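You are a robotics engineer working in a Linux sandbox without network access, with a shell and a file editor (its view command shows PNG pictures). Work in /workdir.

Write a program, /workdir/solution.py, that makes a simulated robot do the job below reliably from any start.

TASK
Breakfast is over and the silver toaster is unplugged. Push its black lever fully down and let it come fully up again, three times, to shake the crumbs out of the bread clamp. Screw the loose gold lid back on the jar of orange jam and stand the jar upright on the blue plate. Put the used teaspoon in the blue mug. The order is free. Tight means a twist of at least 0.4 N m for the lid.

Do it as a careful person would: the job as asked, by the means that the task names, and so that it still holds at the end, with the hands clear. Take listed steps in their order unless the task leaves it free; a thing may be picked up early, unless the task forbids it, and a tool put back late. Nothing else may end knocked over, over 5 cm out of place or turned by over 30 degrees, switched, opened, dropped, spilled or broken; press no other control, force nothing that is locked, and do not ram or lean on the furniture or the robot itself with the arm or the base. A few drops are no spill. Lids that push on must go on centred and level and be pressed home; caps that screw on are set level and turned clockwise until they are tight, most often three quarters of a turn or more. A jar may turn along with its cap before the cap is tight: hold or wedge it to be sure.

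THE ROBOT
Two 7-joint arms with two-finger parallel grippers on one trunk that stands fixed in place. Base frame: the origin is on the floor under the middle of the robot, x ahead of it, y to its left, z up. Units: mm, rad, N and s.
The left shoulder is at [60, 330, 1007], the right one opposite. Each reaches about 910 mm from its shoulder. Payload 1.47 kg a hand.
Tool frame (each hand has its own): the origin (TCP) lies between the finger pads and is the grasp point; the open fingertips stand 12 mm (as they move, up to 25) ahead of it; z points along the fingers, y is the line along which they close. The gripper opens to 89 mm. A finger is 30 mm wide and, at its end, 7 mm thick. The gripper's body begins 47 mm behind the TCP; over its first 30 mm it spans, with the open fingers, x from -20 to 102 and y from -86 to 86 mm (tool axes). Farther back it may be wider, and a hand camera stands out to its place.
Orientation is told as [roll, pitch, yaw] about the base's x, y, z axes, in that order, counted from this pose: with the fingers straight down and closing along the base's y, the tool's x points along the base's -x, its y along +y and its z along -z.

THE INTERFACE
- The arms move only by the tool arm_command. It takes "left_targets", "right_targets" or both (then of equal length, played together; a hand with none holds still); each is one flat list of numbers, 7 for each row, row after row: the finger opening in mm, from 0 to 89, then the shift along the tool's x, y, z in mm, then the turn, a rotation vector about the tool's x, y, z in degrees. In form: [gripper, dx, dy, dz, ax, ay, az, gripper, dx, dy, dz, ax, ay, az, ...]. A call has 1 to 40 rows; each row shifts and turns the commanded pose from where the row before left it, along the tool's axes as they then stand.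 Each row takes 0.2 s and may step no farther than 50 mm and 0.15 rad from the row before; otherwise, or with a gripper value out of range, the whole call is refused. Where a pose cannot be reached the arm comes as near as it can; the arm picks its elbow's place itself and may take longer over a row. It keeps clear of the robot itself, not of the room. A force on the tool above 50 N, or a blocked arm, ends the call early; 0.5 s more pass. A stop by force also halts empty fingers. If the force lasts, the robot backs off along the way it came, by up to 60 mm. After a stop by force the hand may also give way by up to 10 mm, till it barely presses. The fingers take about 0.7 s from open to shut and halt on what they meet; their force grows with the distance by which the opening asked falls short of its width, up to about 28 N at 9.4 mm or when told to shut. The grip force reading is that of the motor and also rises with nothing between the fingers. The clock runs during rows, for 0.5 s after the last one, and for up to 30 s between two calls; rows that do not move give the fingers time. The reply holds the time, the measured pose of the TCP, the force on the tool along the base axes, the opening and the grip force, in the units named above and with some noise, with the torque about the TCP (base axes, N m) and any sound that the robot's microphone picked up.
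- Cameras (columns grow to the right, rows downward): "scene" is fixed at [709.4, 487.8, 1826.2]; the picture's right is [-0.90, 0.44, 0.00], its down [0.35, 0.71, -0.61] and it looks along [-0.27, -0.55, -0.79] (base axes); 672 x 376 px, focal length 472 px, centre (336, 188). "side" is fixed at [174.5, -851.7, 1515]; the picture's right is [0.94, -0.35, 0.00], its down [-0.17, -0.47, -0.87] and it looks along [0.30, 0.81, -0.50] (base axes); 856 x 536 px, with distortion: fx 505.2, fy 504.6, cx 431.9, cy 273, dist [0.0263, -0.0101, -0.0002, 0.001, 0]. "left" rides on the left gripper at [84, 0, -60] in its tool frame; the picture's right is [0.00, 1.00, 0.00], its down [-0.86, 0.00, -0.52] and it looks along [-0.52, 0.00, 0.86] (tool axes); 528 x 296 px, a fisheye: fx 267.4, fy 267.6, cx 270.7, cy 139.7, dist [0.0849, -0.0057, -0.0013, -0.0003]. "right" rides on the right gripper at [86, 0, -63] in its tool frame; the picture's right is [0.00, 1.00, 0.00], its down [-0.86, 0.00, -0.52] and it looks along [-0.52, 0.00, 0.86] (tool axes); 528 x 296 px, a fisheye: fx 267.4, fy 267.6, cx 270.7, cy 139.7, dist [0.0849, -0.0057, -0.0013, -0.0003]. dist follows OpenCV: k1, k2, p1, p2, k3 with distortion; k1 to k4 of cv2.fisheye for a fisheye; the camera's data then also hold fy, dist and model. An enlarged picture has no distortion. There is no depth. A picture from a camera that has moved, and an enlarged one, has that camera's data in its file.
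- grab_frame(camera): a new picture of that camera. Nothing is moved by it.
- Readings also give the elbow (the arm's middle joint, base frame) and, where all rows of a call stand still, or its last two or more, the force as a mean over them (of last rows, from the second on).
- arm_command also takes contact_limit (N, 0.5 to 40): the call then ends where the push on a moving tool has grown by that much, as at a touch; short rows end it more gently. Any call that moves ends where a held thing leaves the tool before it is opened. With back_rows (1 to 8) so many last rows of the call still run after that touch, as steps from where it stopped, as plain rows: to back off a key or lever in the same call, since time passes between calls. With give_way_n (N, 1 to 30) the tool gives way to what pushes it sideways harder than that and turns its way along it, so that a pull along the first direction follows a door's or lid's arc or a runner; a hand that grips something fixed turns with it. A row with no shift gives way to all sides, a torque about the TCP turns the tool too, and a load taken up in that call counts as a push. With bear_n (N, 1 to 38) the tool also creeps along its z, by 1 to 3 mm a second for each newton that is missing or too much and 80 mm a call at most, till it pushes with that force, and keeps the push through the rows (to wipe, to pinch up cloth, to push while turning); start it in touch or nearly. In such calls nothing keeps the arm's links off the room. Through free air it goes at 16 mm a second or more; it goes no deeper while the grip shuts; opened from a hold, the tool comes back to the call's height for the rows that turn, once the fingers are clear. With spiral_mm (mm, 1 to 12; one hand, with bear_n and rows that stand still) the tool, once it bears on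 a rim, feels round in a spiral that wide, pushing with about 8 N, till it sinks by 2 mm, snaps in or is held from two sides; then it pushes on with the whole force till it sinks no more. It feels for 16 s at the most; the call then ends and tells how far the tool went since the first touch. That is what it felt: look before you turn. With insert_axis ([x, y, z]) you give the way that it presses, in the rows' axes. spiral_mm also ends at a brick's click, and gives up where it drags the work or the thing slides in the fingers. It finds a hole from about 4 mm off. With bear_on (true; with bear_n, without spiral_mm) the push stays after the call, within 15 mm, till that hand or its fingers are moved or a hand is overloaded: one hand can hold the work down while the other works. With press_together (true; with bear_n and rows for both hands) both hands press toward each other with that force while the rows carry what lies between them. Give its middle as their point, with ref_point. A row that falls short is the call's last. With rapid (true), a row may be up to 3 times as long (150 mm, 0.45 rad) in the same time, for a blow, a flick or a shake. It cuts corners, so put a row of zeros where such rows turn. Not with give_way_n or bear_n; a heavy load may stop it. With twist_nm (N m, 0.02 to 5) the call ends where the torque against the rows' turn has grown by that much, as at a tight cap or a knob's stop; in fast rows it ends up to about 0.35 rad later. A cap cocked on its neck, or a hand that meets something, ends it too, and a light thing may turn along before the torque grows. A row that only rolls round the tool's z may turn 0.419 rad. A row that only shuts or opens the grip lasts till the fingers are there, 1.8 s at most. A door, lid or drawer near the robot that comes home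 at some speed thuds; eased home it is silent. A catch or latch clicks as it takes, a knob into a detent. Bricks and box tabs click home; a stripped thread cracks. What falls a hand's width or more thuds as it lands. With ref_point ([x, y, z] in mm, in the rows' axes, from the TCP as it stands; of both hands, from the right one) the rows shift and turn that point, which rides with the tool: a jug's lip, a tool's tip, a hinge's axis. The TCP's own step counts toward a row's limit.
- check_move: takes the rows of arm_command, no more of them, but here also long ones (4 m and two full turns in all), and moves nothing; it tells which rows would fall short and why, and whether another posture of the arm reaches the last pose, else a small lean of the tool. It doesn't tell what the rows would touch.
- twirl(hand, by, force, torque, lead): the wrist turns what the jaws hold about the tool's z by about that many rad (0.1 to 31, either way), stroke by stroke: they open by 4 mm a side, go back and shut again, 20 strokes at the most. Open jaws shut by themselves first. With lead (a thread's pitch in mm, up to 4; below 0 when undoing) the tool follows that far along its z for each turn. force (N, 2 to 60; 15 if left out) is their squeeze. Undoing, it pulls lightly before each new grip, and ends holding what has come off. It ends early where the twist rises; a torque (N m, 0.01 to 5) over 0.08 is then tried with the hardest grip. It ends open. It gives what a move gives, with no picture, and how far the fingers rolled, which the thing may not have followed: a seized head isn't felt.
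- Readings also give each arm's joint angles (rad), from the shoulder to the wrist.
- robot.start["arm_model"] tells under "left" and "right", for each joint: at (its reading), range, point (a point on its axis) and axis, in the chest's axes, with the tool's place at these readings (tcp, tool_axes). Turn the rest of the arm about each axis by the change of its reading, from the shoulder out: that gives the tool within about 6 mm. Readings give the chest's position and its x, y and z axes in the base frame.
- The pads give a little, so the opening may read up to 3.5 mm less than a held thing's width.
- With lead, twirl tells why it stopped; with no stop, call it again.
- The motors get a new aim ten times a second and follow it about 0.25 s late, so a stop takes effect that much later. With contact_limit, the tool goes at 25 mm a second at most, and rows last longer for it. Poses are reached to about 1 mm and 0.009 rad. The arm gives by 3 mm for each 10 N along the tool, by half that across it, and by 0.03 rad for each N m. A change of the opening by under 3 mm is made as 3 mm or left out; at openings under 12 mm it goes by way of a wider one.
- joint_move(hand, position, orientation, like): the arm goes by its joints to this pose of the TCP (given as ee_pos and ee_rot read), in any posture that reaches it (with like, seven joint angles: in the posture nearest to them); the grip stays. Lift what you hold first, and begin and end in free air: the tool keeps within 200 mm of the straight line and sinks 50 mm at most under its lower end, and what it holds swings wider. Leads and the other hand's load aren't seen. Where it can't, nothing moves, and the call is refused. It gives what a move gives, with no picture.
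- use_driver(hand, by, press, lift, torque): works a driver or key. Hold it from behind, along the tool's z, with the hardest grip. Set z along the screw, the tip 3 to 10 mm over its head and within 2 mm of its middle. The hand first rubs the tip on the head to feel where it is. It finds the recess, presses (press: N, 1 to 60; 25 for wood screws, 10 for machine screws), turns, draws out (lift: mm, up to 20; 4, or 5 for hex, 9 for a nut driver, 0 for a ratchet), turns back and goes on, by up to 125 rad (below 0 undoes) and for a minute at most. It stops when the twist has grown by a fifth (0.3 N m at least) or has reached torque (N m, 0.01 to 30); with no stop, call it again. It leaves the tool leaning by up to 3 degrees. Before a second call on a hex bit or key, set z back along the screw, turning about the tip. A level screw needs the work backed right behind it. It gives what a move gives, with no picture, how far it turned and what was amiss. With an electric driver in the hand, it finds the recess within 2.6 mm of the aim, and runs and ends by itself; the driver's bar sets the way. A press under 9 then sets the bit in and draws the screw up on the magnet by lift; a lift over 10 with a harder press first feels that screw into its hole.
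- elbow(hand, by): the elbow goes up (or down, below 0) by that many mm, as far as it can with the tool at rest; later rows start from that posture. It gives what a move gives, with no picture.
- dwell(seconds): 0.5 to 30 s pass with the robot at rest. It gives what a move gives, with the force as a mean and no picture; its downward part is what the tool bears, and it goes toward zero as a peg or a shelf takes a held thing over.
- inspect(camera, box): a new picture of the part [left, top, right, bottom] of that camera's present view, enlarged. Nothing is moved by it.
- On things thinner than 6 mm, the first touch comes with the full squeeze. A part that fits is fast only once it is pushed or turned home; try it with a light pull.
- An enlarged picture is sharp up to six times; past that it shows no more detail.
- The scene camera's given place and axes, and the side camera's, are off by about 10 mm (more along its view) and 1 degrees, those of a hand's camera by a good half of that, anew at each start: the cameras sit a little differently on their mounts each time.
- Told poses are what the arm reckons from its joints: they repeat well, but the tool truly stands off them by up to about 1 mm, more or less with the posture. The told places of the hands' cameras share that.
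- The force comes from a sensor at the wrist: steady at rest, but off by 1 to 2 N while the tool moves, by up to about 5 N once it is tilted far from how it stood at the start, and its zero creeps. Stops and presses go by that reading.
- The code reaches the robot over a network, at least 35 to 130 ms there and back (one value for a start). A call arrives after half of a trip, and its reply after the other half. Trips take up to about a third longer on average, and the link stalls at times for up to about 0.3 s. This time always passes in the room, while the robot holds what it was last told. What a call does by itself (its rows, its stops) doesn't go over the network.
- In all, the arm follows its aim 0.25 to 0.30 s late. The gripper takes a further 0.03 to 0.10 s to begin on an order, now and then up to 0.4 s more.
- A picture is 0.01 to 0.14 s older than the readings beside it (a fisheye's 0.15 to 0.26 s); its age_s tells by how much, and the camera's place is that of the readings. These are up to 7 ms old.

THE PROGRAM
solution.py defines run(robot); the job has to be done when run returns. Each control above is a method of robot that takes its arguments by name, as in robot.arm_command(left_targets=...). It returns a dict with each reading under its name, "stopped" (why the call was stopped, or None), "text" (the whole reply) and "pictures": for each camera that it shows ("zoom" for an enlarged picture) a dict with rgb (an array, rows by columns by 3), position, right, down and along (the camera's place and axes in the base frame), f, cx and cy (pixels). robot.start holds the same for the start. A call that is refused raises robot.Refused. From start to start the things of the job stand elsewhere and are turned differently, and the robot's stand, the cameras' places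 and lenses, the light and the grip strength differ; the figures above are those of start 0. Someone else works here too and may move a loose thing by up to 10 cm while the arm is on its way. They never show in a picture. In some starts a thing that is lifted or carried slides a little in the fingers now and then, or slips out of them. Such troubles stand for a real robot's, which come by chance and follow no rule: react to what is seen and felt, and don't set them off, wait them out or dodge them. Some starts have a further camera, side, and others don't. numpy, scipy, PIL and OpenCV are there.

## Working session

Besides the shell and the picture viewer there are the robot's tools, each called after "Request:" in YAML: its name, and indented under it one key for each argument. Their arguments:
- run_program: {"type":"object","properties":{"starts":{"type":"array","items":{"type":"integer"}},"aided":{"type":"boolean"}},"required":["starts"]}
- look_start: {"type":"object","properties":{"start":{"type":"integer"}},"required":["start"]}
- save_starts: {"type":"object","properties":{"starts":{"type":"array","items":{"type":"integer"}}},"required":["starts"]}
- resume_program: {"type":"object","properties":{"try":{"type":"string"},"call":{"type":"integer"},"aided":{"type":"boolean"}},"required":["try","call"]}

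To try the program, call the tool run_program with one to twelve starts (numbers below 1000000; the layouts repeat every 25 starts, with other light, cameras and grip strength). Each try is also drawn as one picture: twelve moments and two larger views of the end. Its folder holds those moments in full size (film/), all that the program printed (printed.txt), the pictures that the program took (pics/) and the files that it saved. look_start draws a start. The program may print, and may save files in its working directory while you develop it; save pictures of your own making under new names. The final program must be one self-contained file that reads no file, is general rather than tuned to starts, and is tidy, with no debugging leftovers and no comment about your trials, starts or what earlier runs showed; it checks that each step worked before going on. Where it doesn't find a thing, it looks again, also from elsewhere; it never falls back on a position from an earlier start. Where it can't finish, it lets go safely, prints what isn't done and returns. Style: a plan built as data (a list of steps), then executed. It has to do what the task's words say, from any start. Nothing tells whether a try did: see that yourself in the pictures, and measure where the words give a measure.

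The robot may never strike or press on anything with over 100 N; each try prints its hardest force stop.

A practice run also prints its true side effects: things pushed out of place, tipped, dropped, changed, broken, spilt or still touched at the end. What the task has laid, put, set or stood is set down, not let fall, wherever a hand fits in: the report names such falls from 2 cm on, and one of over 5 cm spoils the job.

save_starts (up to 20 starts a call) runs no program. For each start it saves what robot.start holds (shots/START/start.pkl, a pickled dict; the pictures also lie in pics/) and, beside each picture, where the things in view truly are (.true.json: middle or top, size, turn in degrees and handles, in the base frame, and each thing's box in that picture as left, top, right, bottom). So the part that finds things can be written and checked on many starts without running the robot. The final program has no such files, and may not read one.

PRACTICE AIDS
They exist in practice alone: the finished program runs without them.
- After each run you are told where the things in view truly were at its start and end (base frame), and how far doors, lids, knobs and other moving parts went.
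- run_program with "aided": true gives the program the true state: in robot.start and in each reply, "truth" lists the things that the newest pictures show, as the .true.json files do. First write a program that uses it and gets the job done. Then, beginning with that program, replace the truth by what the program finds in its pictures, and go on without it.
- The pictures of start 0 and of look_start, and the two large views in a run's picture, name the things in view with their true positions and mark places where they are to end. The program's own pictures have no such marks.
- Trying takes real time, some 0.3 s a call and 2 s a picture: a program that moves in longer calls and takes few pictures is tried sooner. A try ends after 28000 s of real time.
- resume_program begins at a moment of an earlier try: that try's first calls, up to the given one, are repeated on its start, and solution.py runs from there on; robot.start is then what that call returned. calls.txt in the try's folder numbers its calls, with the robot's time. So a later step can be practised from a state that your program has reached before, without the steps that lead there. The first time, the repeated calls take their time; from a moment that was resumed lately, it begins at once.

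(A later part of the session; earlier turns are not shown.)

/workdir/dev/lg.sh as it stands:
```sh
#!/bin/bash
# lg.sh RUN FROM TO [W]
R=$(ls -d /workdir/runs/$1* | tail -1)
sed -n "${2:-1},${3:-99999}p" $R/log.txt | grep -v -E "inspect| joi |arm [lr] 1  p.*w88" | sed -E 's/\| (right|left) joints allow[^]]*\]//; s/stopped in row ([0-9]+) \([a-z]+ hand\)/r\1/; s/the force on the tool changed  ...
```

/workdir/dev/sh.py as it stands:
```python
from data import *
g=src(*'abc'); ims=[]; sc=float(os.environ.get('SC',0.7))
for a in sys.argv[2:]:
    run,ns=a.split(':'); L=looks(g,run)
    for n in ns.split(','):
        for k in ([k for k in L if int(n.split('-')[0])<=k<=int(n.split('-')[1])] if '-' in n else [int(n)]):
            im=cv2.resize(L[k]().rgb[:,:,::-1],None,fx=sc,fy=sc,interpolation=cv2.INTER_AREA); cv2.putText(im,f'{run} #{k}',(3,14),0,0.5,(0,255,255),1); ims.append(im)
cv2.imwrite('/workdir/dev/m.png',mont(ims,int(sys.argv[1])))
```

```bash
cd /workdir; cat runs/048_start212/printed.txt; dev/lg.sh 048_start212; ls runs/048_start212 runs/048_start212/pics runs/048_start212/film
```

```text
The job is done.
== SURVEY level 913.6 bowl 142 handle 252 lean None true [-3.46,3.08,-0.92]
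==     plate [469.9,343.8,913.6] err [-0.1,0.8]
==     mug [529.9,-317.0,913.6] err [-1.1,-0.0]
==     lever [765.0,171.4,1075.6] err [3.0,1.4]
==     spoon [452.6,-190.7,913.6] err [-0.4,0.3]
==     jar [664.7,-28.6,913.6] err [-1.3,-0.6]
==     lid [500.6,121.3,913.6] err [0.6,1.3]
#34 66s arm l 1  p[300.1,430.1,1280.4] F[-0.1,0.0,0.0] T[-0.01,-0.03,0.0] w0.0  
#36 71s arm l 9  p[499.6,0.1,967.8] F[-0.3,0.2,-0.1] T[-0.04,-0.03,0.01] w0.0  
#37 75s arm l 20 {'contact_limit': 3} p[500.0,0.2,939.5] F[0.0,-0.2,0.5] T[0.01,-0.03,0.0] w0.0 STOP r16: touch
#38 76s arm l 2  p[500.2,-0.1,967.7] F[-0.1,0.0,-0.3] T[-0.02,-0.01,-0.01] w0.0  
#39 78s arm l 9  p[459.4,29.4,1188.9] F[0.0,-0.1,0.0] T[0.0,-0.02,-0.01] w0.0  
== SURVEY level 914.7 bowl 142 handle 252 lean None true [-3.46,3.08,-0.92]
==     plate [469.8,343.8,914.7] err [-0.2,0.8]
==     mug [529.2,-317.1,914.7] err [-1.8,-0.1]
==     lever [764.6,171.4,1076.7] err [2.6,1.4]
==     spoon [452.2,-190.7,914.7] err [-0.8,0.3]
==     jar [664.1,-29.2,914.7] err [-1.9,-1.2]
==     lid [500.4,121.2,914.7] err [0.4,1.2]
== STEP put the teaspoon in the blue mug
#43 106s arm r 1  p[300.0,-430.1,1280.2] F[-0.1,-0.7,0.2] T[0.11,-0.03,0.0] w33.9  
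#45 109s arm r 5  p[498.3,-219.4,1051.4] F[0.0,-0.3,0.1] T[0.05,-0.01,0.0] w33.9  
#46 110s arm r 1  p[498.4,-219.2,1051.0] F[-0.2,-0.3,0.0] T[0.06,-0.04,-0.01] w33.9  
== near spoon [452.1,-190.9,914.7] err [-0.9,0.1]
#48 113s arm r 14 {'contact_limit': 4} p[486.4,-212.6,998.4] F[0.0,-0.2,-0.1] T[0.04,0.0,0.01] w33.9  
#49 114s arm r 1  p[486.4,-212.7,998.4] F[0.0,-0.4,0.0] T[0.07,-0.01,0.0] w33.9  
== near spoon [452.2,-190.7,914.7] err [-0.8,0.3]
#51 118s arm r 14 {'contact_limit': 4} p[474.2,-205.8,945.6] F[-0.1,-0.2,0.5] T[0.03,-0.04,0.0] w33.9  
#52 118s arm r 1  p[474.2,-206.1,948.3] F[-0.1,-0.4,0.1] T[0.07,-0.03,-0.02] w33.9  
#53 119s arm r 1  p[474.2,-206.1,948.3] F[-0.2,-0.5,0.0] T[0.08,-0.03,-0.02] w22.0  
#54 121s arm r 7 {'contact_limit': 3} p[474.1,-206.0,943.3] F[-0.5,-0.2,0.7] T[0.0,-0.05,0.0] w22.0 STOP r7: touch
#55 122s arm r 1  p[474.1,-205.9,944.1] F[-0.1,-0.2,0.2] T[0.03,-0.03,0.0] w22.0  
#56 123s arm r 1  p[474.1,-205.9,944.1] F[0.2,-0.3,0.3] T[0.05,0.01,0.0] w2.8  
#57 124s arm r 2  p[473.7,-205.9,964.6] F[-0.1,-0.2,-0.3] T[0.03,-0.04,0.0] w2.8  
#58 125s arm r 1  p[473.8,-205.8,964.4] F[-0.1,0.0,-0.3] T[0.01,-0.03,0.01] w2.8  
#59 126s arm r 1  p[473.8,-205.7,969.3] F[0.3,-0.3,-0.3] T[0.05,0.01,-0.02] w2.8  
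#60 126s arm r 1  p[472.4,-190.5,969.6] F[0.1,-0.5,-0.1] T[0.07,-0.01,-0.01] w2.8  
#61 128s arm r 5  p[472.7,-190.9,969.5] F[-0.3,-0.5,0.1] T[0.08,-0.07,-0.02] w2.8  
#62 130s arm r 5  p[472.1,-190.2,970.0] F[0.0,-0.3,0.4] T[0.06,-0.04,-0.01] w2.8  
#63 131s arm r 5  p[472.3,-190.2,969.2] F[0.2,-0.6,0.2] T[0.1,-0.01,-0.02] w2.8  
#64 135s arm r 15  p[467.4,-403.2,1127.7] F[0.0,-0.6,0.2] T[0.02,0.03,0.04] w2.8  
#65 135s arm r 1  p[467.5,-403.1,1127.4] F[-0.3,-0.6,0.1] T[0.02,-0.01,0.01] w2.8  
== inplace mug 0.74
#67 138s arm r 8  p[553.6,-312.9,1127.4] F[-0.3,-0.7,0.7] T[-0.01,0.04,0.05] w2.8  
#68 146s arm r 39 {'contact_limit': 2.5} p[540.1,-327.8,1021.0] F[0.3,-0.5,0.6] T[0.0,0.1,0.07] w2.8 STOP r38: touch
#69 147s arm r 1  p[540.2,-327.8,1021.0] F[0.2,-0.5,0.3] T[0.02,0.06,0.07] w2.8  
== inplace mug 0.69
#71 148s arm r 1  p[540.0,-327.6,1021.0] F[-0.8,-0.1,0.2] T[0.04,0.05,0.06] w21.7  
== STEP OK
#73 150s arm r 2  p[509.8,-358.9,1054.9] F[0.0,-0.2,0.2] T[0.02,0.02,0.02] w22.0  
#74 151s arm r 5  p[510.5,-359.1,1189.8] F[-0.6,-0.3,-0.2] T[0.05,-0.09,-0.03] w22.0  
== SURVEY level 914.7 bowl 0 handle 246 lean None true [-3.46,3.08,-0.92]
==     plate [470.0,343.6,914.7] err [-0.0,0.6]
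==     mug [534.0,-317.1,914.7] err [-2.0,-0.1]
==     lever [765.0,171.0,1076.7] err [3.0,1.0]
==     jar [663.7,-28.2,914.7] err [-2.3,-0.2]
==     lid [500.1,121.2,914.7] err [0.1,1.2]
The job is done.
runs/048_start212:
calls.txt
film
film.png
log.txt
pics
printed.txt
shots.pkl
solution.py

runs/048_start212/film:
00_0s.png
01_14s.png
02_29s.png
03_45s.png
04_75s.png
05_106s.png
06_113s.png
07_126s.png
08_146s.png
09_164s.png
10_184s.png
11_204s.png

runs/048_start212/pics:
000_left.json
000_left.png
000_right.json
000_right.png
000_scene.json
000_scene.png
000_side.json
000_side.png
004_zoom.json
004_zoom.png
008_zoom.json
008_zoom.png
012_zoom.json
012_zoom.png
015_zoom.json
015_zoom.png
019_zoom.json
019_zoom.png
024_zoom.json
024_zoom.png
027_zoom.json
027_zoom.png
031_zoom.json
031_zoom.png
034_zoom.json
034_zoom.png
038_zoom.json
038_zoom.png
057_zoom.json
057_zoom.png
061_zoom.json
061_zoom.png
080_zoom.json
080_zoom.png
085_zoom.json
085_zoom.png
095_zoom.json
095_zoom.png
099_zoom.json
099_zoom.png
102_zoom.json
102_zoom.png
106_zoom.json
106_zoom.png
109_zoom.json
109_zoom.png
114_zoom.json
114_zoom.png
117_zoom.json
117_zoom.png
120_zoom.json
120_zoom.png
124_zoom.json
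124_zoom.png
127_zoom.json
127_zoom.png
```

```bash
cd /workdir; cat src/d_round.py src/e_outline.py; cat dev/wrap.py
```

```text
# ---------------------------------------------------------------- finding round things

@dataclass(frozen=True)
class Round:
    """A round thing: its colour, and its coloured part as rings of (radius, height)."""
    colour: str
    rings: tuple
    height: float
    mouth: float = 0.0

    @property
    def radius(self):
        return max(radius for radius, _ in self.rings)


ROUND = {
    "lid": Round("gold", ((30.5, 1), (30.5, 13)), 14),
    "jar": Round("orange", ((35, 6), (36.5, 10), (36.5, 54), (33, 64)), 103),
    "mug": Round("blue", ((36, 2), (39, 15), (39, 94)), 95, mouth=37),
    "plate": Round("blue", ((65, 0), (99, 19)), 20),
}
LID_SEAT, LID_CLOSED, PLATE_FLOOR, MUG_FLOOR = 94.5, 92.0, 6.0, 7.0
CIRCLE = np.array([heading(angle) for angle in range(0, 360, 9)])


def climb(score, start, steps):
    """The nearest peak of a score, sought with ever smaller steps."""
    best = np.array(start, float)
    top = score(best)
    for step in steps:
        for _ in range(12):
            tries = [best + sign * shift for shift in np.eye(len(best)) * step for sign in (1, -1)]
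            scores = [score(trial) for trial in tries]
            if max(scores) <= top:
                break
            best, top = tries[int(np.argmax(scores))], max(scores)
    return best, top


def outline(view, foot, axes, rings, spare=0.0):
    points = np.concatenate([(radius + spare) * CIRCLE + z * UP for radius, z in rings])
    return cv2.convexHull(view.project(foot + points @ axes.T).astype(np.float32))[:, 0]


def outline_fit(view, shape, foot, axes):
    """How well the colour fills the thing's outline and ends there, and how much of it is in view."""
    outer, inner = outline(view, foot, axes, shape.rings, 7.0), outline(view, foot, axes, shape.rings)
    mouth = outline(view, foot, axes, [(shape.mouth, shape.height)]) if shape.mouth else []
    left, top = np.maximum(outer.min(0), 0).astype(int)
    right, bottom = np.minimum(outer.max(0) + 1, view.clear.shape[::-1]).astype(int)
    if right <= left or bottom <= top or np.abs(outer).max() > 3000:
        return 0.0, 0.0
    zones = np.zeros((bottom - top, right - left), np.uint8)
    for zone, corners in ((1, outer), (2, inner), (1, mouth)):
        if len(corners):
            cv2.fillConvexPoly(zones, np.round(16 * (corners - [left, top])).astype(np.int32), zone, shift=4)
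    zones *= view.clear[top:bottom, left:right]
    counts = np.bincount(zones.ravel(), minlength=3)
    sums = np.bincount(zones.ravel(), view.colours[shape.colour][top:bottom, left:right].ravel(), 3)
    _, spill, fill = sums / np.maximum(counts, 1)
    return fill - spill, min(1.0, counts[1:].sum() / cv2.contourArea(outer)) ** 2


def round_fit(views, shape, foot, axes=UPRIGHT):
    fits, weights = np.array([outline_fit(view, shape, foot, axes) for view in views]).T
    return fits @ weights / (weights.sum() + 0.05)


def round_guesses(views, shape, level):
    """Places under big enough patches of the thing's colour."""
    guesses = []
    for view in views:
        patches = ((view.colours[shape.colour] > 0.5) * view.clear).astype(np.uint8)
        patches = cv2.morphologyEx(patches, cv2.MORPH_OPEN, np.ones((3, 3)))
        _, _, stats, centres = cv2.connectedComponentsWithStats(patches)
        for area, centre in zip(stats[1:, cv2.CC_STAT_AREA], centres[1:]):
            spot = view.on_level(centre, level + shape.rings[-1][1] / 2)
            size = np.sqrt(area) * np.linalg.norm(spot - view.origin) / view.focal
            if size > 0.7 * shape.radius and all(gap(spot, other) > 0.6 * shape.radius for other in guesses):
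                guesses.append(spot[:2])
    return guesses


def find_round(views, shape, *levels):
    """The foot of a round thing that stands at one of these levels; None if the views don't show it."""
    around = np.array(list(itertools.product((-1, -0.5, 0, 0.5, 1), repeat=2))) * shape.radius * 0.8
    best, best_fit = None, 0.4
    for level in levels:
        def score(xy):
            return round_fit(views, shape, at(xy, level))

        peaks = [climb(score, max(guess + around, key=score), (12, 5)) for guess in round_guesses(views, shape, level)]
        if peaks:
            xy, fit = climb(score, max(peaks, key=lambda peak: peak[1])[0], (3, 1.5, 0.7, 0.3))
            if fit > best_fit:
                best, best_fit = at(xy, level), fit
    return best


def find_closed_jar(views, level):
    """The foot and the axes of the jar with its lid on, whether it stands, leans or lies; None if it isn't seen."""
    body, lid = replace(ROUND["jar"], mouth=ROUND["lid"].radius), ROUND["lid"]

    def placed(guess):
        axes = turn(np.radians([*guess[3:], 0]))
        return guess[:3] - 35 * axes[:, 2], axes

    def score(guess):
        foot, axes = placed(guess)
        lowest = foot[2] - 34 * np.hypot(*axes[:2, 2]) - level
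        fit = round_fit(views, body, foot, axes) + round_fit(views, lid, foot + LID_CLOSED * axes[:, 2], axes)
        return fit - abs(lowest - np.clip(lowest, -2, 14)) / 100

    guesses = [np.r_[xy, level + 42, tilt * heading(angle)[:2]] for xy in round_guesses(views, body, level)
               for tilt in (10, 35, 90) for angle in range(0, 360, 20)]
    peaks = [climb(score, guess, (12, 5)) for guess in sorted(guesses, key=score)[-4:]]
    if not peaks:
        return None
    guess, fit = climb(score, max(peaks, key=lambda peak: peak[1])[0], (3, 1.5, 0.7))
    return placed(guess) if fit > 0.6 else None


def find_handle(views, foot):
    """The bearing of the mug's handle: the blue that stands out from its body."""
    angles = np.arange(0, 360, 6)
    loops = np.array([[foot + reach * heading(angle) + z * UP
                       for reach, z in ((52, 82), (66, 75), (72, 58), (66, 38), (52, 26))] for angle in angles])
    votes = np.zeros(len(angles))
    for view in views:
        body = np.clip(outline(view, foot, UPRIGHT, ROUND["mug"].rings, 3.0), -3000, 3000).astype(np.int32)
        votes += view.sample(cv2.fillConvexPoly(view.colours["blue"].copy(), body, 0), loops).sum(1)
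    return angles[np.argmax(votes)]


def rim_fit(view, foot):
    """The share of the mug's rim that shows against the counter, seen from above it."""
    rings = foot + ROUND["mug"].height * UP + np.array([35.0, 46.0])[:, None, None] * CIRCLE
    inside, outside = view.sample(view.colours["pale"], rings)
    return np.mean(inside - outside)


# ---------------------------------------------------------------- finding the teaspoon and the lever

class Outline:
    """A thing with two like flanks, known by pairs of points just inside and just outside its outline.

    The pairs are (x, y, z inside, x, y, z outside) along one flank, in two parts that must both show.
    `contrast` is by how much the cue differs inside; `facing` is the side from which it can be seen.
    """

    def __init__(self, parts, cue, contrast, facing):
        flank = np.concatenate(parts).reshape(-1, 2, 3).swapaxes(0, 1)
        self.probes = np.stack([flank, flank * [1, -1, 1]], 1).reshape(-1, 3)
        self.split, self.cue, self.contrast, self.facing = len(parts[0]), cue, contrast, np.array(facing)

    def fits(self, views, places, level):
        """For each place (x, y, bearing): how clearly the views show the thing there, from 0 to 1."""
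        places = np.atleast_2d(places)
        turns = turn(np.radians(places[:, 2:]) * UP)
        points = self.probes @ turns.transpose(0, 2, 1) + np.c_[places[:, :2], np.full(len(places), level)][:, None]
        total, weight = 0.0, 0.3
        for view in views:
            values = view.sample(view.colours[self.cue], points).reshape(len(places), 2, 2, -1)
            steps = np.tanh((values[:, 0] - values[:, 1]) / self.contrast)
            steps = np.maximum((steps.mean(1) + steps.min(1)) / 2, -0.3)
            first, second = (np.maximum(part.mean(1), 0) for part in np.split(steps, [self.split], 1))
            sight = view.origin - points.mean(1)
            squarely = np.sum(sight * (turns @ self.facing), 1) > 0.6 * np.linalg.norm(sight, axis=1)
            seen = squarely * view.sample(view.clear, points).mean(1) ** 4
            total, weight = total + seen * np.sqrt(first * second), weight + seen
        return total / weight


def spoon_outlines(end, middle, neck, rim):
    """The whole spoon, its handle and the handle's sheen, with its parts at these heights; x runs toward the bowl."""
    along, arc = np.linspace(-65, 18, 16), np.radians(np.linspace(0, 125, 8))
    half, height = np.interp(along, (-60, 18), (4.5, 2.5)), np.interp(along, (-70, -30, 18), (end, middle, neck))
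    handle = np.c_[along, 0.4 * half, height, along, half + 2.5, height]
    bowl = [[48 + 19 * np.cos(a), 11.5 * np.sin(a), rim, 48 + 26.5 * np.cos(a), 18 * np.sin(a), rim] for a in arc]
    tip = [[-67, y, end, -74, y, end] for y in (1, 2.5)]
    return {"whole": Outline((handle, bowl + tip), "cool", 0.1, (0, 0, 1)),
            "handle": Outline((handle[4:], [*handle[:4], *tip]), "cool", 0.1, (0, 0, 1)),
            "sheen": Outline((handle[:8], handle[8:]), "light", 0.3, (0, 0, 1))}


def lever_outline():
    """The raised knob over its slot; x runs from the knob's middle into the toaster."""
    slot = [[14, 1.5, z, 14, 6, z] for z in range(78, 125, 8)] + [[14, y, 75.5, 14, y, 69.5] for y in (0, 1, 2)]
    knob = [[x, 13, 161, x, 19.5, 161] for x in (-4, 0, 4)]
    knob += [[-8, y, 157, -11.5, y, 153] for y in (8, 12)] + [[9, y, 162, 13, y, 166] for y in (8, 12)]
    return Outline((slot, knob), "light", -0.5, (-1, 0, 0.2))


SPOON = {"face up": spoon_outlines(2, 5, 12, 10), "face down": spoon_outlines(16, 12.5, 1.5, 1)}
LEVER, LEVER_TOP, LEVER_TRAVEL = lever_outline(), 162.0, 76.0


def spoon_fits(part, views, places, level):
    """For each place: how clearly the views show that part of the spoon there, either side up."""
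    return np.max([outlines[part].fits(views, places, level) for outlines in SPOON.values()], axis=0)


def find_spoon(views, level):
    """The middle of the spoon on the counter and the bearing of its bowl; None if it isn't seen."""
    bowls = []
    for view in views:
        grid = top_grid(view, level + 10, 3.0)
        cool = view.colours["cool"] - np.median(view.colours["cool"])
        cool = view.sample(np.minimum(cool, 0.15) * view.clear, grid)
        blob = ndimage.gaussian_filter(cool, 3) - ndimage.gaussian_filter(cool, 8)
        peaks = (blob == ndimage.maximum_filter(blob, 7)) & (blob > 0.025)
        bowls += list(grid[peaks][np.argsort(-blob[peaks])[:40], :2])
    angles = np.arange(0, 360, 4.0)
    back = -48 * np.array([heading(angle)[:2] for angle in angles])
    guesses = []
    for bowl in bowls:
        places = np.c_[bowl + back, angles]
        fits = spoon_fits("whole", views, places, level)
        guesses.append((fits.max(), places[fits.argmax()]))
    guesses.sort(key=lambda guess: -guess[0])
    peaks = [climb(lambda place: spoon_fits("whole", views, place, level)[0], place, (6, 3, 1.5, 0.5))
             for _, place in guesses[:6]]
    for place, fit in sorted(peaks, key=lambda peak: -peak[1]):
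        if fit > (0.48 if spoon_fits("sheen", views, place, level)[0] > 0.1 else 0.6):
            return at(place, level), place[2]
    return None


def shows_spoon_in_mug(view, foot):
    """Whether the spoon shows as a thin straight streak across the smooth inside of the mug that stands there."""
    rim = foot + ROUND["mug"].height * UP
    if not view.sample(view.clear, rim + ROUND["mug"].mouth * CIRCLE[None]).all():
        return False
    chords = np.stack(np.meshgrid(np.arange(-28, 29), np.arange(-26, 27), [0]), -1)[:, :, 0]
    for angle in np.radians(range(0, 180, 4)):
        light = view.sample(view.colours["light"], rim + chords @ turn(angle * UP))
        smooth = np.median([light[:-8], light[4:-4], light[8:]], axis=0)
        if np.percentile(np.abs(light[4:-4] - smooth), 40, axis=1).max() > 0.07:
            return True
    return False


def find_lever(views, level, near=(750, 0), reach=(250, 450)):
    """The top of the toaster's raised knob, sought about a place; None if it isn't seen."""
    def score(xy):
        return LEVER.fits(views, [*xy, 0], level)[0]

    across = np.arange(-reach[1], reach[1], 3.0) + near[1]
    rows = np.array([np.c_[np.full(len(across), x), across, np.zeros(len(across))]
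                     for x in np.arange(-reach[0], reach[0], 4.0) + near[0]])
    fits = np.concatenate([LEVER.fits(views, row, level) for row in rows])
    xy, fit = climb(score, rows.reshape(-1, 3)[fits.argmax(), :2], (2, 1, 0.4))
    return at(xy, level + LEVER_TOP) if fit > 0.4 else None


# ======================= dev wrapper
import sys, pickle, time, traceback
_run = run
TRUTH = {}
NAMES = dict(lid='lid', jar='apricot jam jar', mug='mug blue_top', plate='side plate_top', spoon='teaspoon', lever='toaster lever')
def _true(name):
    t = TRUTH.get(NAMES[name])
    if t is None: return None
    return np.array(t['handles'][0] if name == 'lever' else t.get('centre', t.get('top')), float)
def _err(name, p):
    t = _true(name)
    return None if p is None else (p.round(1).tolist() if t is None else f"{p.round(1).tolist()} err {(p - t)[:2].round(1).tolist()}")
class Proxy:
    def __init__(s, robot): s._r = robot; s.start = robot.start; s.Refused = robot.Refused; s.n = 0
    def __getattr__(s, name):
        f = getattr(s._r, name)
        def call(**kw):
            s.n += 1
            try: r = f(**kw)
            except s.Refused as e:
                print(f'#{s.n} {name} REFUSED {e}'); raise
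            for t in r.get('truth', []): TRUTH[t['name'] + ('_top' if 'top' in t else '')] = t
            h = kw.get('hand') or kw.get('camera') or ('left' if 'left_targets' in kw else 'right')
            if h + '_ee_pos' in r:
                opts = {k: v for k, v in kw.items() if not k.endswith('_targets') and k not in ('hand', 'position', 'orientation', 'like')}
                extra = [x for x in r['text'].split('\n') if x and not x.startswith(('left_', 'right_', 'chest', 't:', 'truth'))]
                print(f"#{s.n} {r['t']:.0f}s {name[:3]} {h[0]} {len(kw.get(h + '_targets', [])) // 7} {opts or ''} p{r[h + '_ee_pos']} F{r[h + '_force']} T{r[h + '_ft_torque']} w{r[h + '_width']}", 'STOP ' + r['stopped'] if r['stopped'] else '', ('| ' + ' '.join(extra)[:300]) if extra else '')
            else: print(f'#{s.n} {name} {h}')
            return r
        return call
SHOTS = []
TRIES = 4
def _patch():
    look = Job.look
    def look2(self, arm):
        v = look(self, arm); v.n = self.robot.n; self.last = v
        SHOTS.append(dict(n=v.n, hand=arm.name, pose=arm.pose, width=arm.width, mount=self.mounts[arm.name], truth=dict(TRUTH), kitchen=(self.kitchen.level, dict(self.kitchen.places), self.kitchen.bowl_bearing)))
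        return v
    Job.look = look2
    sip = Job.see_in_place
    def sip2(self, arm, name):
        try: sip(self, arm, name)
        finally: print('== inplace', name, round(self.kitchen.fit(self.last, name, self.kitchen[name]), 2))
    Job.see_in_place = sip2
    g = globals(); ft, fn = find_things, find_near
    def ft2(*a):
        k = ft(*a); print('== SURVEY level', round(k.level, 1), 'bowl', round(k.bowl_bearing), 'handle', k.handle_bearing, 'lean', None if k.jar_lean is None else k.jar_lean[:, 2].round(2).tolist(), 'true', None if _true('lid') is None or _true('jar') is None else ((_true('lid') - _true('jar')) / 48).round(2).tolist())
        for n, p in k.places.items(): print('==    ', n, _err(n, p))
        return k
    def fn2(views, k, name):
        p = fn(views, k, name); print('== near', name, _err(name, p)); return p
    g.update(find_things=ft2, find_near=fn2)
    for i, st in enumerate(PLAN):
        def do(job, st=st):
            print('== STEP', st.what); st.do(job); print('== STEP OK')
        PLAN[i] = replace(st, do=do)
class Tee:
    def __init__(s): s.f = open('log.txt', 'w', buffering=1); s.o = sys.stdout
    def write(s, x):
        s.f.write(x)
        if x.startswith(('Setback', 'Not done', 'The job')): s.o.write(x[:160] + '\n')
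    def flush(s): pass
def run(robot):
    sys.stdout = Tee(); _patch()
    for h in ('left', 'right'): robot.start.setdefault('pictures', {}).setdefault(h, {'rgb': np.zeros((296, 528, 3))})
    try: _run(Proxy(robot))
    except Exception: traceback.print_exc(file=sys.stdout); raise
    finally: pickle.dump(SHOTS, open('shots.pkl', 'wb'))
```

```bash
cd /workdir; cat runs/048_start210/printed.txt; dev/lg.sh 048_start210 | sed -n '14,200p' | cut -c1-170; cd dev; python sh.py 3 048_start212:80,85,99
```

```text
Setback: the mug is not seen where it was
The job is done.
==     plate [433.1,200.5,915.5] err [1.1,0.5]
==     mug [608.6,-376.5,915.5] err [0.6,1.5]
==     lever [713.4,20.0,1077.5] err [1.4,0.0]
==     spoon [701.2,-189.1,915.5] err [1.2,-0.1]
==     jar [572.4,-193.2,915.5] err [0.4,0.8]
==     lid [451.1,-29.7,915.5] err [1.1,0.3]
== STEP put the teaspoon in the blue mug
#43 100s arm r 1  p[299.7,-430.0,1279.5] F[-0.2,0.2,0.0] T[-0.01,-0.02,-0.01] w33.8  
#45 103s arm r 6  p[645.4,-217.5,1052.2] F[-0.2,0.2,-0.1] T[-0.03,-0.03,-0.01] w33.8  
#46 104s arm r 1  p[645.2,-217.6,1052.5] F[-0.3,0.3,0.0] T[-0.04,-0.04,-0.02] w33.8  
== near spoon [701.1,-189.2,915.5] err [1.1,-0.2]
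#48 109s arm r 23 {'contact_limit': 4} p[715.2,-204.6,998.0] F[-0.4,0.4,0.7] T[-0.04,-0.07,-0.01] w33.8  
#49 110s arm r 1  p[715.2,-204.5,997.4] F[-0.2,0.1,-0.3] T[-0.01,-0.02,-0.01] w33.8  
== near spoon [701.1,-189.2,915.5] err [1.1,-0.2]
#51 114s arm r 14 {'contact_limit': 4} p[714.9,-204.3,943.0] F[-0.3,0.0,-0.1] T[0.01,-0.03,-0.01] w33.8  
#52 114s arm r 1  p[715.4,-204.4,946.1] F[0.0,0.2,0.2] T[-0.02,-0.01,-0.01] w33.8  
#53 116s arm r 1  p[715.4,-204.6,945.8] F[-0.1,0.0,-0.1] T[0.01,-0.02,-0.01] w22.0  
#54 118s arm r 7 {'contact_limit': 3} p[715.3,-204.6,940.0] F[-0.3,0.0,0.8] T[0.0,-0.03,-0.01] w22.0 STOP r7: touch
#55 118s arm r 1  p[715.1,-204.6,940.7] F[-0.3,0.0,-0.1] T[0.0,-0.02,0.0] w22.0  
#56 119s arm r 1  p[715.2,-204.6,941.1] F[-0.1,0.2,0.2] T[-0.02,-0.03,0.0] w8.0  
#57 120s arm r 2  p[714.8,-205.0,961.9] F[-0.1,0.1,-0.8] T[-0.02,-0.01,-0.01] w8.0  
#58 121s arm r 1  p[714.5,-204.9,962.6] F[-0.2,0.2,-0.4] T[-0.02,-0.03,-0.01] w8.0  
#59 124s arm r 9  p[625.5,-221.9,1086.4] F[-0.2,0.2,-0.3] T[-0.01,-0.03,-0.01] w8.0  
#60 125s arm r 4  p[594.7,-288.3,1085.4] F[-0.1,0.0,-0.4] T[-0.01,-0.02,-0.01] w8.0  
#61 126s arm r 1  p[594.7,-288.2,1085.7] F[-0.1,0.0,-0.4] T[0.0,-0.02,-0.01] w8.0  
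#62 127s arm r 1  p[594.7,-288.1,1085.6] F[-0.1,0.2,-0.4] T[-0.01,-0.01,0.0] w8.0  
#63 128s arm r 1  p[594.7,-288.2,1085.6] F[-0.3,0.1,-0.3] T[-0.01,-0.05,-0.01] w8.0  
#64 131s arm r 13  p[541.9,-298.1,1122.9] F[-0.3,0.0,-0.4] T[0.04,-0.06,0.12] w8.0  
#65 132s arm r 1  p[542.1,-298.1,1122.7] F[-0.2,0.1,-0.5] T[0.04,-0.06,0.09] w8.0  
== inplace mug 0.29
#67 134s arm r 8  p[622.6,-393.6,1123.1] F[-0.3,-0.1,-0.4] T[0.05,-0.07,0.13] w8.0  
#68 142s arm r 39 {'contact_limit': 2.5} p[608.2,-376.4,1013.1] F[0.0,-0.2,0.5] T[0.07,-0.06,0.11] w8.0 STOP r39: touch
#69 143s arm r 1  p[608.1,-376.5,1013.1] F[-0.2,0.1,0.1] T[0.08,-0.05,0.11] w8.0  
== inplace mug 0.12
Setback: the mug is not seen where it was
#72 148s arm r 15  p[622.2,-393.7,1123.4] F[-0.2,0.0,-0.6] T[0.02,-0.07,0.11] w8.0  
#73 152s arm r 17  p[542.9,-298.1,1123.1] F[-0.2,0.1,-0.5] T[0.02,-0.08,0.1] w8.0  
#74 155s arm r 13  p[595.3,-288.7,1085.7] F[-0.1,0.1,-0.4] T[-0.02,0.0,-0.01] w8.0  
#75 156s arm r 1  p[595.2,-288.5,1085.8] F[-0.1,0.1,-0.4] T[-0.01,-0.01,-0.01] w8.0  
#76 157s arm r 1  p[595.1,-288.5,1085.7] F[-0.1,0.1,-0.5] T[-0.01,-0.01,-0.02] w8.0  
#77 158s arm r 1  p[595.2,-288.5,1085.7] F[-0.2,0.1,-0.5] T[-0.02,-0.02,-0.02] w8.0  
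#78 160s arm r 10  p[626.5,-222.1,1086.4] F[-0.2,0.0,-0.6] T[0.0,-0.04,-0.01] w8.0  
#79 165s arm r 21  p[714.7,-205.7,963.0] F[-0.1,0.1,-0.3] T[-0.01,-0.01,-0.01] w8.0  
#80 166s arm r 1  p[716.4,-206.2,962.9] F[-0.2,0.2,-0.3] T[-0.02,-0.03,0.0] w8.0  
#81 169s arm r 13 {'contact_limit': 3} p[716.4,-206.3,941.3] F[-0.2,0.1,0.5] T[-0.02,-0.02,-0.01] w8.0 STOP r13: touch
#82 170s arm r 1  p[716.4,-206.3,941.3] F[0.0,0.3,0.2] T[-0.04,0.0,-0.01] w33.1  
#83 171s arm r 2  p[715.9,-206.8,996.0] F[-0.1,0.0,-0.3] T[0.01,-0.01,-0.02] w33.1  
#84 174s arm r 10  p[549.3,-236.9,1190.3] F[0.0,-0.1,-0.5] T[0.04,-0.01,-0.01] w33.1  
== SURVEY level 915.5 bowl 129 handle 60 lean None true [-2.54,3.42,-0.92]
==     plate [433.4,201.1,915.5] err [1.4,1.1]
==     mug [608.1,-376.6,915.5] err [0.1,1.4]
==     lever [714.0,21.0,1077.5] err [2.0,1.0]
==     spoon [703.9,-189.2,915.5] err [0.9,0.8]
==     jar [571.0,-192.6,915.5] err [-1.0,1.4]
==     lid [450.8,-29.0,915.5] err [0.8,1.0]
== STEP put the teaspoon in the blue mug
#119 240s arm r 1  p[300.0,-430.2,1279.8] F[0.0,0.1,-0.1] T[-0.02,0.01,0.0] w33.4  
#121 244s arm r 7  p[648.0,-217.3,1052.0] F[-0.4,0.0,0.1] T[0.01,-0.06,0.0] w33.4  
#122 245s arm r 1  p[647.8,-217.3,1052.3] F[-0.2,0.2,0.1] T[-0.03,-0.03,0.0] w33.4  
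== near spoon [703.9,-189.2,915.5] err [0.9,0.8]
#124 250s arm r 23 {'contact_limit': 4} p[716.0,-204.2,997.0] F[-0.3,0.1,-0.1] T[-0.01,-0.06,0.01] w33.4  
#125 251s arm r 1  p[715.9,-204.1,997.4] F[-0.2,0.0,0.0] T[-0.01,-0.04,0.01] w33.4  
== near spoon [703.4,-189.6,915.5] err [0.4,0.4]
#127 254s arm r 14 {'contact_limit': 4} p[716.3,-203.3,943.1] F[-0.3,0.0,0.1] T[-0.01,-0.04,0.0] w33.4  
#128 255s arm r 1  p[716.4,-203.4,945.3] F[-0.1,0.1,-0.2] T[-0.03,-0.02,0.01] w33.4  
#129 256s arm r 1  p[716.4,-203.4,945.4] F[-0.2,0.1,-0.3] T[-0.03,-0.03,0.01] w21.7  
#130 258s arm r 7 {'contact_limit': 3} p[716.1,-203.2,940.2] F[-0.4,0.1,0.6] T[-0.06,-0.03,0.0] w21.7 STOP r7: touch
#131 259s arm r 1  p[716.6,-204.1,941.4] F[-0.4,0.3,-0.2] T[-0.06,-0.06,-0.01] w21.7  
#132 260s arm r 1  p[716.6,-204.1,941.1] F[-0.4,0.5,-0.2] T[-0.09,-0.07,-0.01] w8.0  
#133 261s arm r 2  p[715.9,-204.6,962.1] F[0.0,0.2,-0.5] T[-0.05,-0.01,-0.01] w8.0  
#134 262s arm r 1  p[716.7,-205.2,961.9] F[-0.1,0.3,-0.3] T[-0.05,-0.03,-0.01] w8.0  
#135 264s arm r 9  p[628.1,-222.3,1085.7] F[-0.1,0.2,-0.2] T[-0.03,-0.02,0.0] w8.0  
#136 266s arm r 4  p[595.9,-289.1,1085.2] F[0.0,0.0,-0.1] T[-0.02,-0.01,0.0] w8.0  
#137 267s arm r 1  p[596.1,-289.1,1085.0] F[-0.2,0.2,-0.2] T[-0.04,-0.04,0.0] w8.0  
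#138 267s arm r 1  p[596.2,-289.0,1086.0] F[-0.2,0.0,-0.5] T[-0.01,-0.03,-0.01] w8.0  
#139 268s arm r 1  p[596.2,-289.1,1085.8] F[-0.1,-0.1,-0.4] T[0.0,-0.02,-0.01] w8.0  
#140 271s arm r 13  p[541.6,-298.4,1122.3] F[-0.4,0.1,-0.1] T[0.05,-0.06,0.12] w8.0  
#141 272s arm r 1  p[541.8,-298.4,1122.3] F[-0.6,0.1,-0.2] T[0.04,-0.08,0.14] w8.0  
== inplace mug 0.27
#143 275s arm r 8  p[622.6,-394.9,1122.4] F[-0.4,0.2,-0.2] T[0.02,-0.05,0.11] w8.0  
#144 283s arm r 39 {'contact_limit': 2.5} p[608.2,-376.8,1012.3] F[-0.4,-0.8,0.8] T[0.07,-0.06,0.12] w8.0 STOP r39: touch
#145 284s arm r 1  p[608.2,-376.8,1012.3] F[-0.2,-0.5,0.4] T[0.07,-0.05,0.12] w8.0  
== inplace mug 0.15
#147 285s arm r 1  p[608.7,-377.3,1014.6] F[-0.6,-0.8,3.4] T[0.12,-0.04,0.11] w21.7  
== STEP OK
#149 287s arm r 2  p[574.7,-338.4,1033.4] F[-0.2,-0.3,-0.1] T[0.05,-0.07,0.12] w22.0  
#150 289s arm r 6  p[574.8,-338.2,1190.6] F[-0.5,0.1,-0.2] T[0.02,-0.08,0.12] w22.0  
== SURVEY level 915.5 bowl 0 handle 60 lean None true [-2.54,3.42,-0.92]
==     plate [433.3,201.2,915.5] err [1.3,1.2]
==     mug [607.9,-376.4,915.5] err [-0.1,1.6]
==     lever [712.6,21.0,1077.5] err [0.6,1.0]
==     jar [571.1,-192.7,915.5] err [-0.9,1.3]
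==     lid [451.3,-28.9,915.5] err [1.3,1.1]
The job is done.Traceback (most recent call last):
  File "/workdir/dev/sh.py", line 7, in <module>
    im=cv2.resize(L[k]().rgb[:,:,::-1],None,fx=sc,fy=sc,interpolation=cv2.INTER_AREA); cv2.putText(im,f'{run} #{k}',(3,14),0,0.5,(0,255,255),1); ims.append(im)
                  ~^^^
KeyError: 80
```

```bash
cd /workdir/dev; cat sh.py; cat lib0.py | head -60; python sh.py 2 048_start212:66,70 048_start210:66,70
```

```text
from data import *
g=src(*'abc'); ims=[]; sc=float(os.environ.get('SC',0.7))
for a in sys.argv[2:]:
    run,ns=a.split(':'); L=looks(g,run)
    for n in ns.split(','):
        for k in ([k for k in L if int(n.split('-')[0])<=k<=int(n.split('-')[1])] if '-' in n else [int(n)]):
            im=cv2.resize(L[k]().rgb[:,:,::-1],None,fx=sc,fy=sc,interpolation=cv2.INTER_AREA); cv2.putText(im,f'{run} #{k}',(3,14),0,0.5,(0,255,255),1); ims.append(im)
cv2.imwrite('/workdir/dev/m.png',mont(ims,int(sys.argv[1])))
import numpy as np, cv2, pickle, time
from scipy.spatial.transform import Rotation as Rot
R0=np.diag([-1.,1.,-1.])
def rot_of(rpy): return Rot.from_euler('xyz',rpy).as_matrix()@R0
def rpy_of(R): return Rot.from_matrix(R@R0.T).as_euler('xyz')
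def tool(yaw=0,pitch=0,roll=0):
    return rot_of(np.radians([roll,pitch,yaw]))
class Bot:
    def __init__(s,robot):
        s.r=robot; s.last=robot.start; s.grip={h:min(89,s.last[h+'_width']) for h in('left','right')}; s.n=0
    def pose(s,h): return np.array(s.last[h+'_ee_pos']),rot_of(s.last[h+'_ee_rot'])
    def rows(s,h,p1,R1=None,g=None,step=40,astep=0.13,frm=None):
        p0,Ra=frm if frm is not None else s.pose(h)
        R1=Ra if R1 is None else R1
        g=s.grip[h] if g is None else g
        rv=Rot.from_matrix(Ra.T@R1).as_rotvec(); d=np.array(p1,float)-p0
        n=int(max(1,np.ceil(np.linalg.norm(d)/step),np.ceil(np.linalg.norm(rv)/astep)))
        out=[];R=Ra
        for i in range(n):
            out.append([g,*(R.T@d/n),*np.degrees(rv/n)]); R=R@Rot.from_rotvec(rv/n).as_matrix()
        return out
    def send(s,h,rows,**kw):
        s.grip[h]=rows[-1][0]
        for i in range(0,len(rows),40):
            s.last=s.r.arm_command(**{h+'_targets':[float(x) for r in rows[i:i+40] for x in r]},**kw)
            if s.last['stopped']: break
        s.show(h); return s.last
    def go(s,h,p,R=None,g=None,step=40,astep=0.13,**kw):
        return s.send(h,s.rows(h,p,R,g,step,astep),**kw)
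    def hand(s,h,g): return s.send(h,[[g,0,0,0,0,0,0]])
    def show(s,h):
        l=s.last
        print(h,'t',l['t'],l[h+'_ee_pos'],np.round(np.degrees(l[h+'_ee_rot']),1),'F',l[h+'_force'],'T',l[h+'_ft_torque'],'w',l[h+'_width'],l[h+'_grasp_force'],'q',l[h+'_joint angles'],'STOP' if l['stopped'] else '',l['stopped'] or '')
    def note(s):
        print('   >>',[x for x in s.last['text'].split('\n') if not x.startswith(('left_','right_','chest','t:'))])
    def snap(s,name,cam,box=None):
        r=s.r.grab_frame(camera=cam) if box is None else s.r.inspect(camera=cam,box=[int(b) for b in box])
        p=list(r['pictures'].values())[0]
        pickle.dump(dict(p,reply={k:v for k,v in r.items() if k!='pictures'},state={k:v for k,v in s.last.items() if k!='pictures'}),open(f'{name}.pkl','wb'))
        cv2.imwrite(f'{name}.png',p['rgb'][:,:,::-1]); return r
def project(p,P):
    P=np.atleast_2d(P)-p['position']; x,y,z=P@p['right'],P@p['down'],P@p['along']
    fy=p.get('fy',p['f'])
    if p.get('model')=='fisheye':
        r=np.hypot(x,y)+1e-9; t=np.arctan2(r,z); k=p['dist']; d=t*(1+k[0]*t**2+k[1]*t**4+k[2]*t**6+k[3]*t**8)/r
        return np.c_[p['cx']+p['f']*x*d,p['cy']+fy*y*d]
    return np.c_[p['cx']+p['f']*x/z,p['cy']+fy*y/z]
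def box_at(p,P,w):
    u,v=project(p,P)[0]; H,W=p['rgb'].shape[:2]; h=w*H/W
    l=np.clip(u-w/2,0,W-w); t=np.clip(v-h/2,0,H-h); return [l,t,l+w,t+h]
def things(rep): return {t['name']+('_top' if 'top' in t else ''):t for t in rep.get('truth',[])}
def aim(az,down,roll=0):
    az,down=np.radians([az,down]); z=np.array([np.cos(az)*np.cos(down),np.sin(az)*np.cos(down),-np.sin(down)])
    y=np.array([np.sin(az),-np.cos(az),0]); x=np.cross(y,z)
    return np.c_[x,y,z]@Rot.from_euler('z',roll,degrees=True).as_matrix()
def tofile():
    import sys; sys.stdout=open('log.txt','w',buffering=1); np.set_printoptions(suppress=True)
def jm(b,h,p,R,like=None):
    kw={} if like is None else dict(like=[float(x) for x in like])
    b.last=b.r.joint_move(hand=h,position=[float(x) for x in p],orientation=[float(x) for x in rpy_of(R)],**kw); b.show(h); b.note()
```

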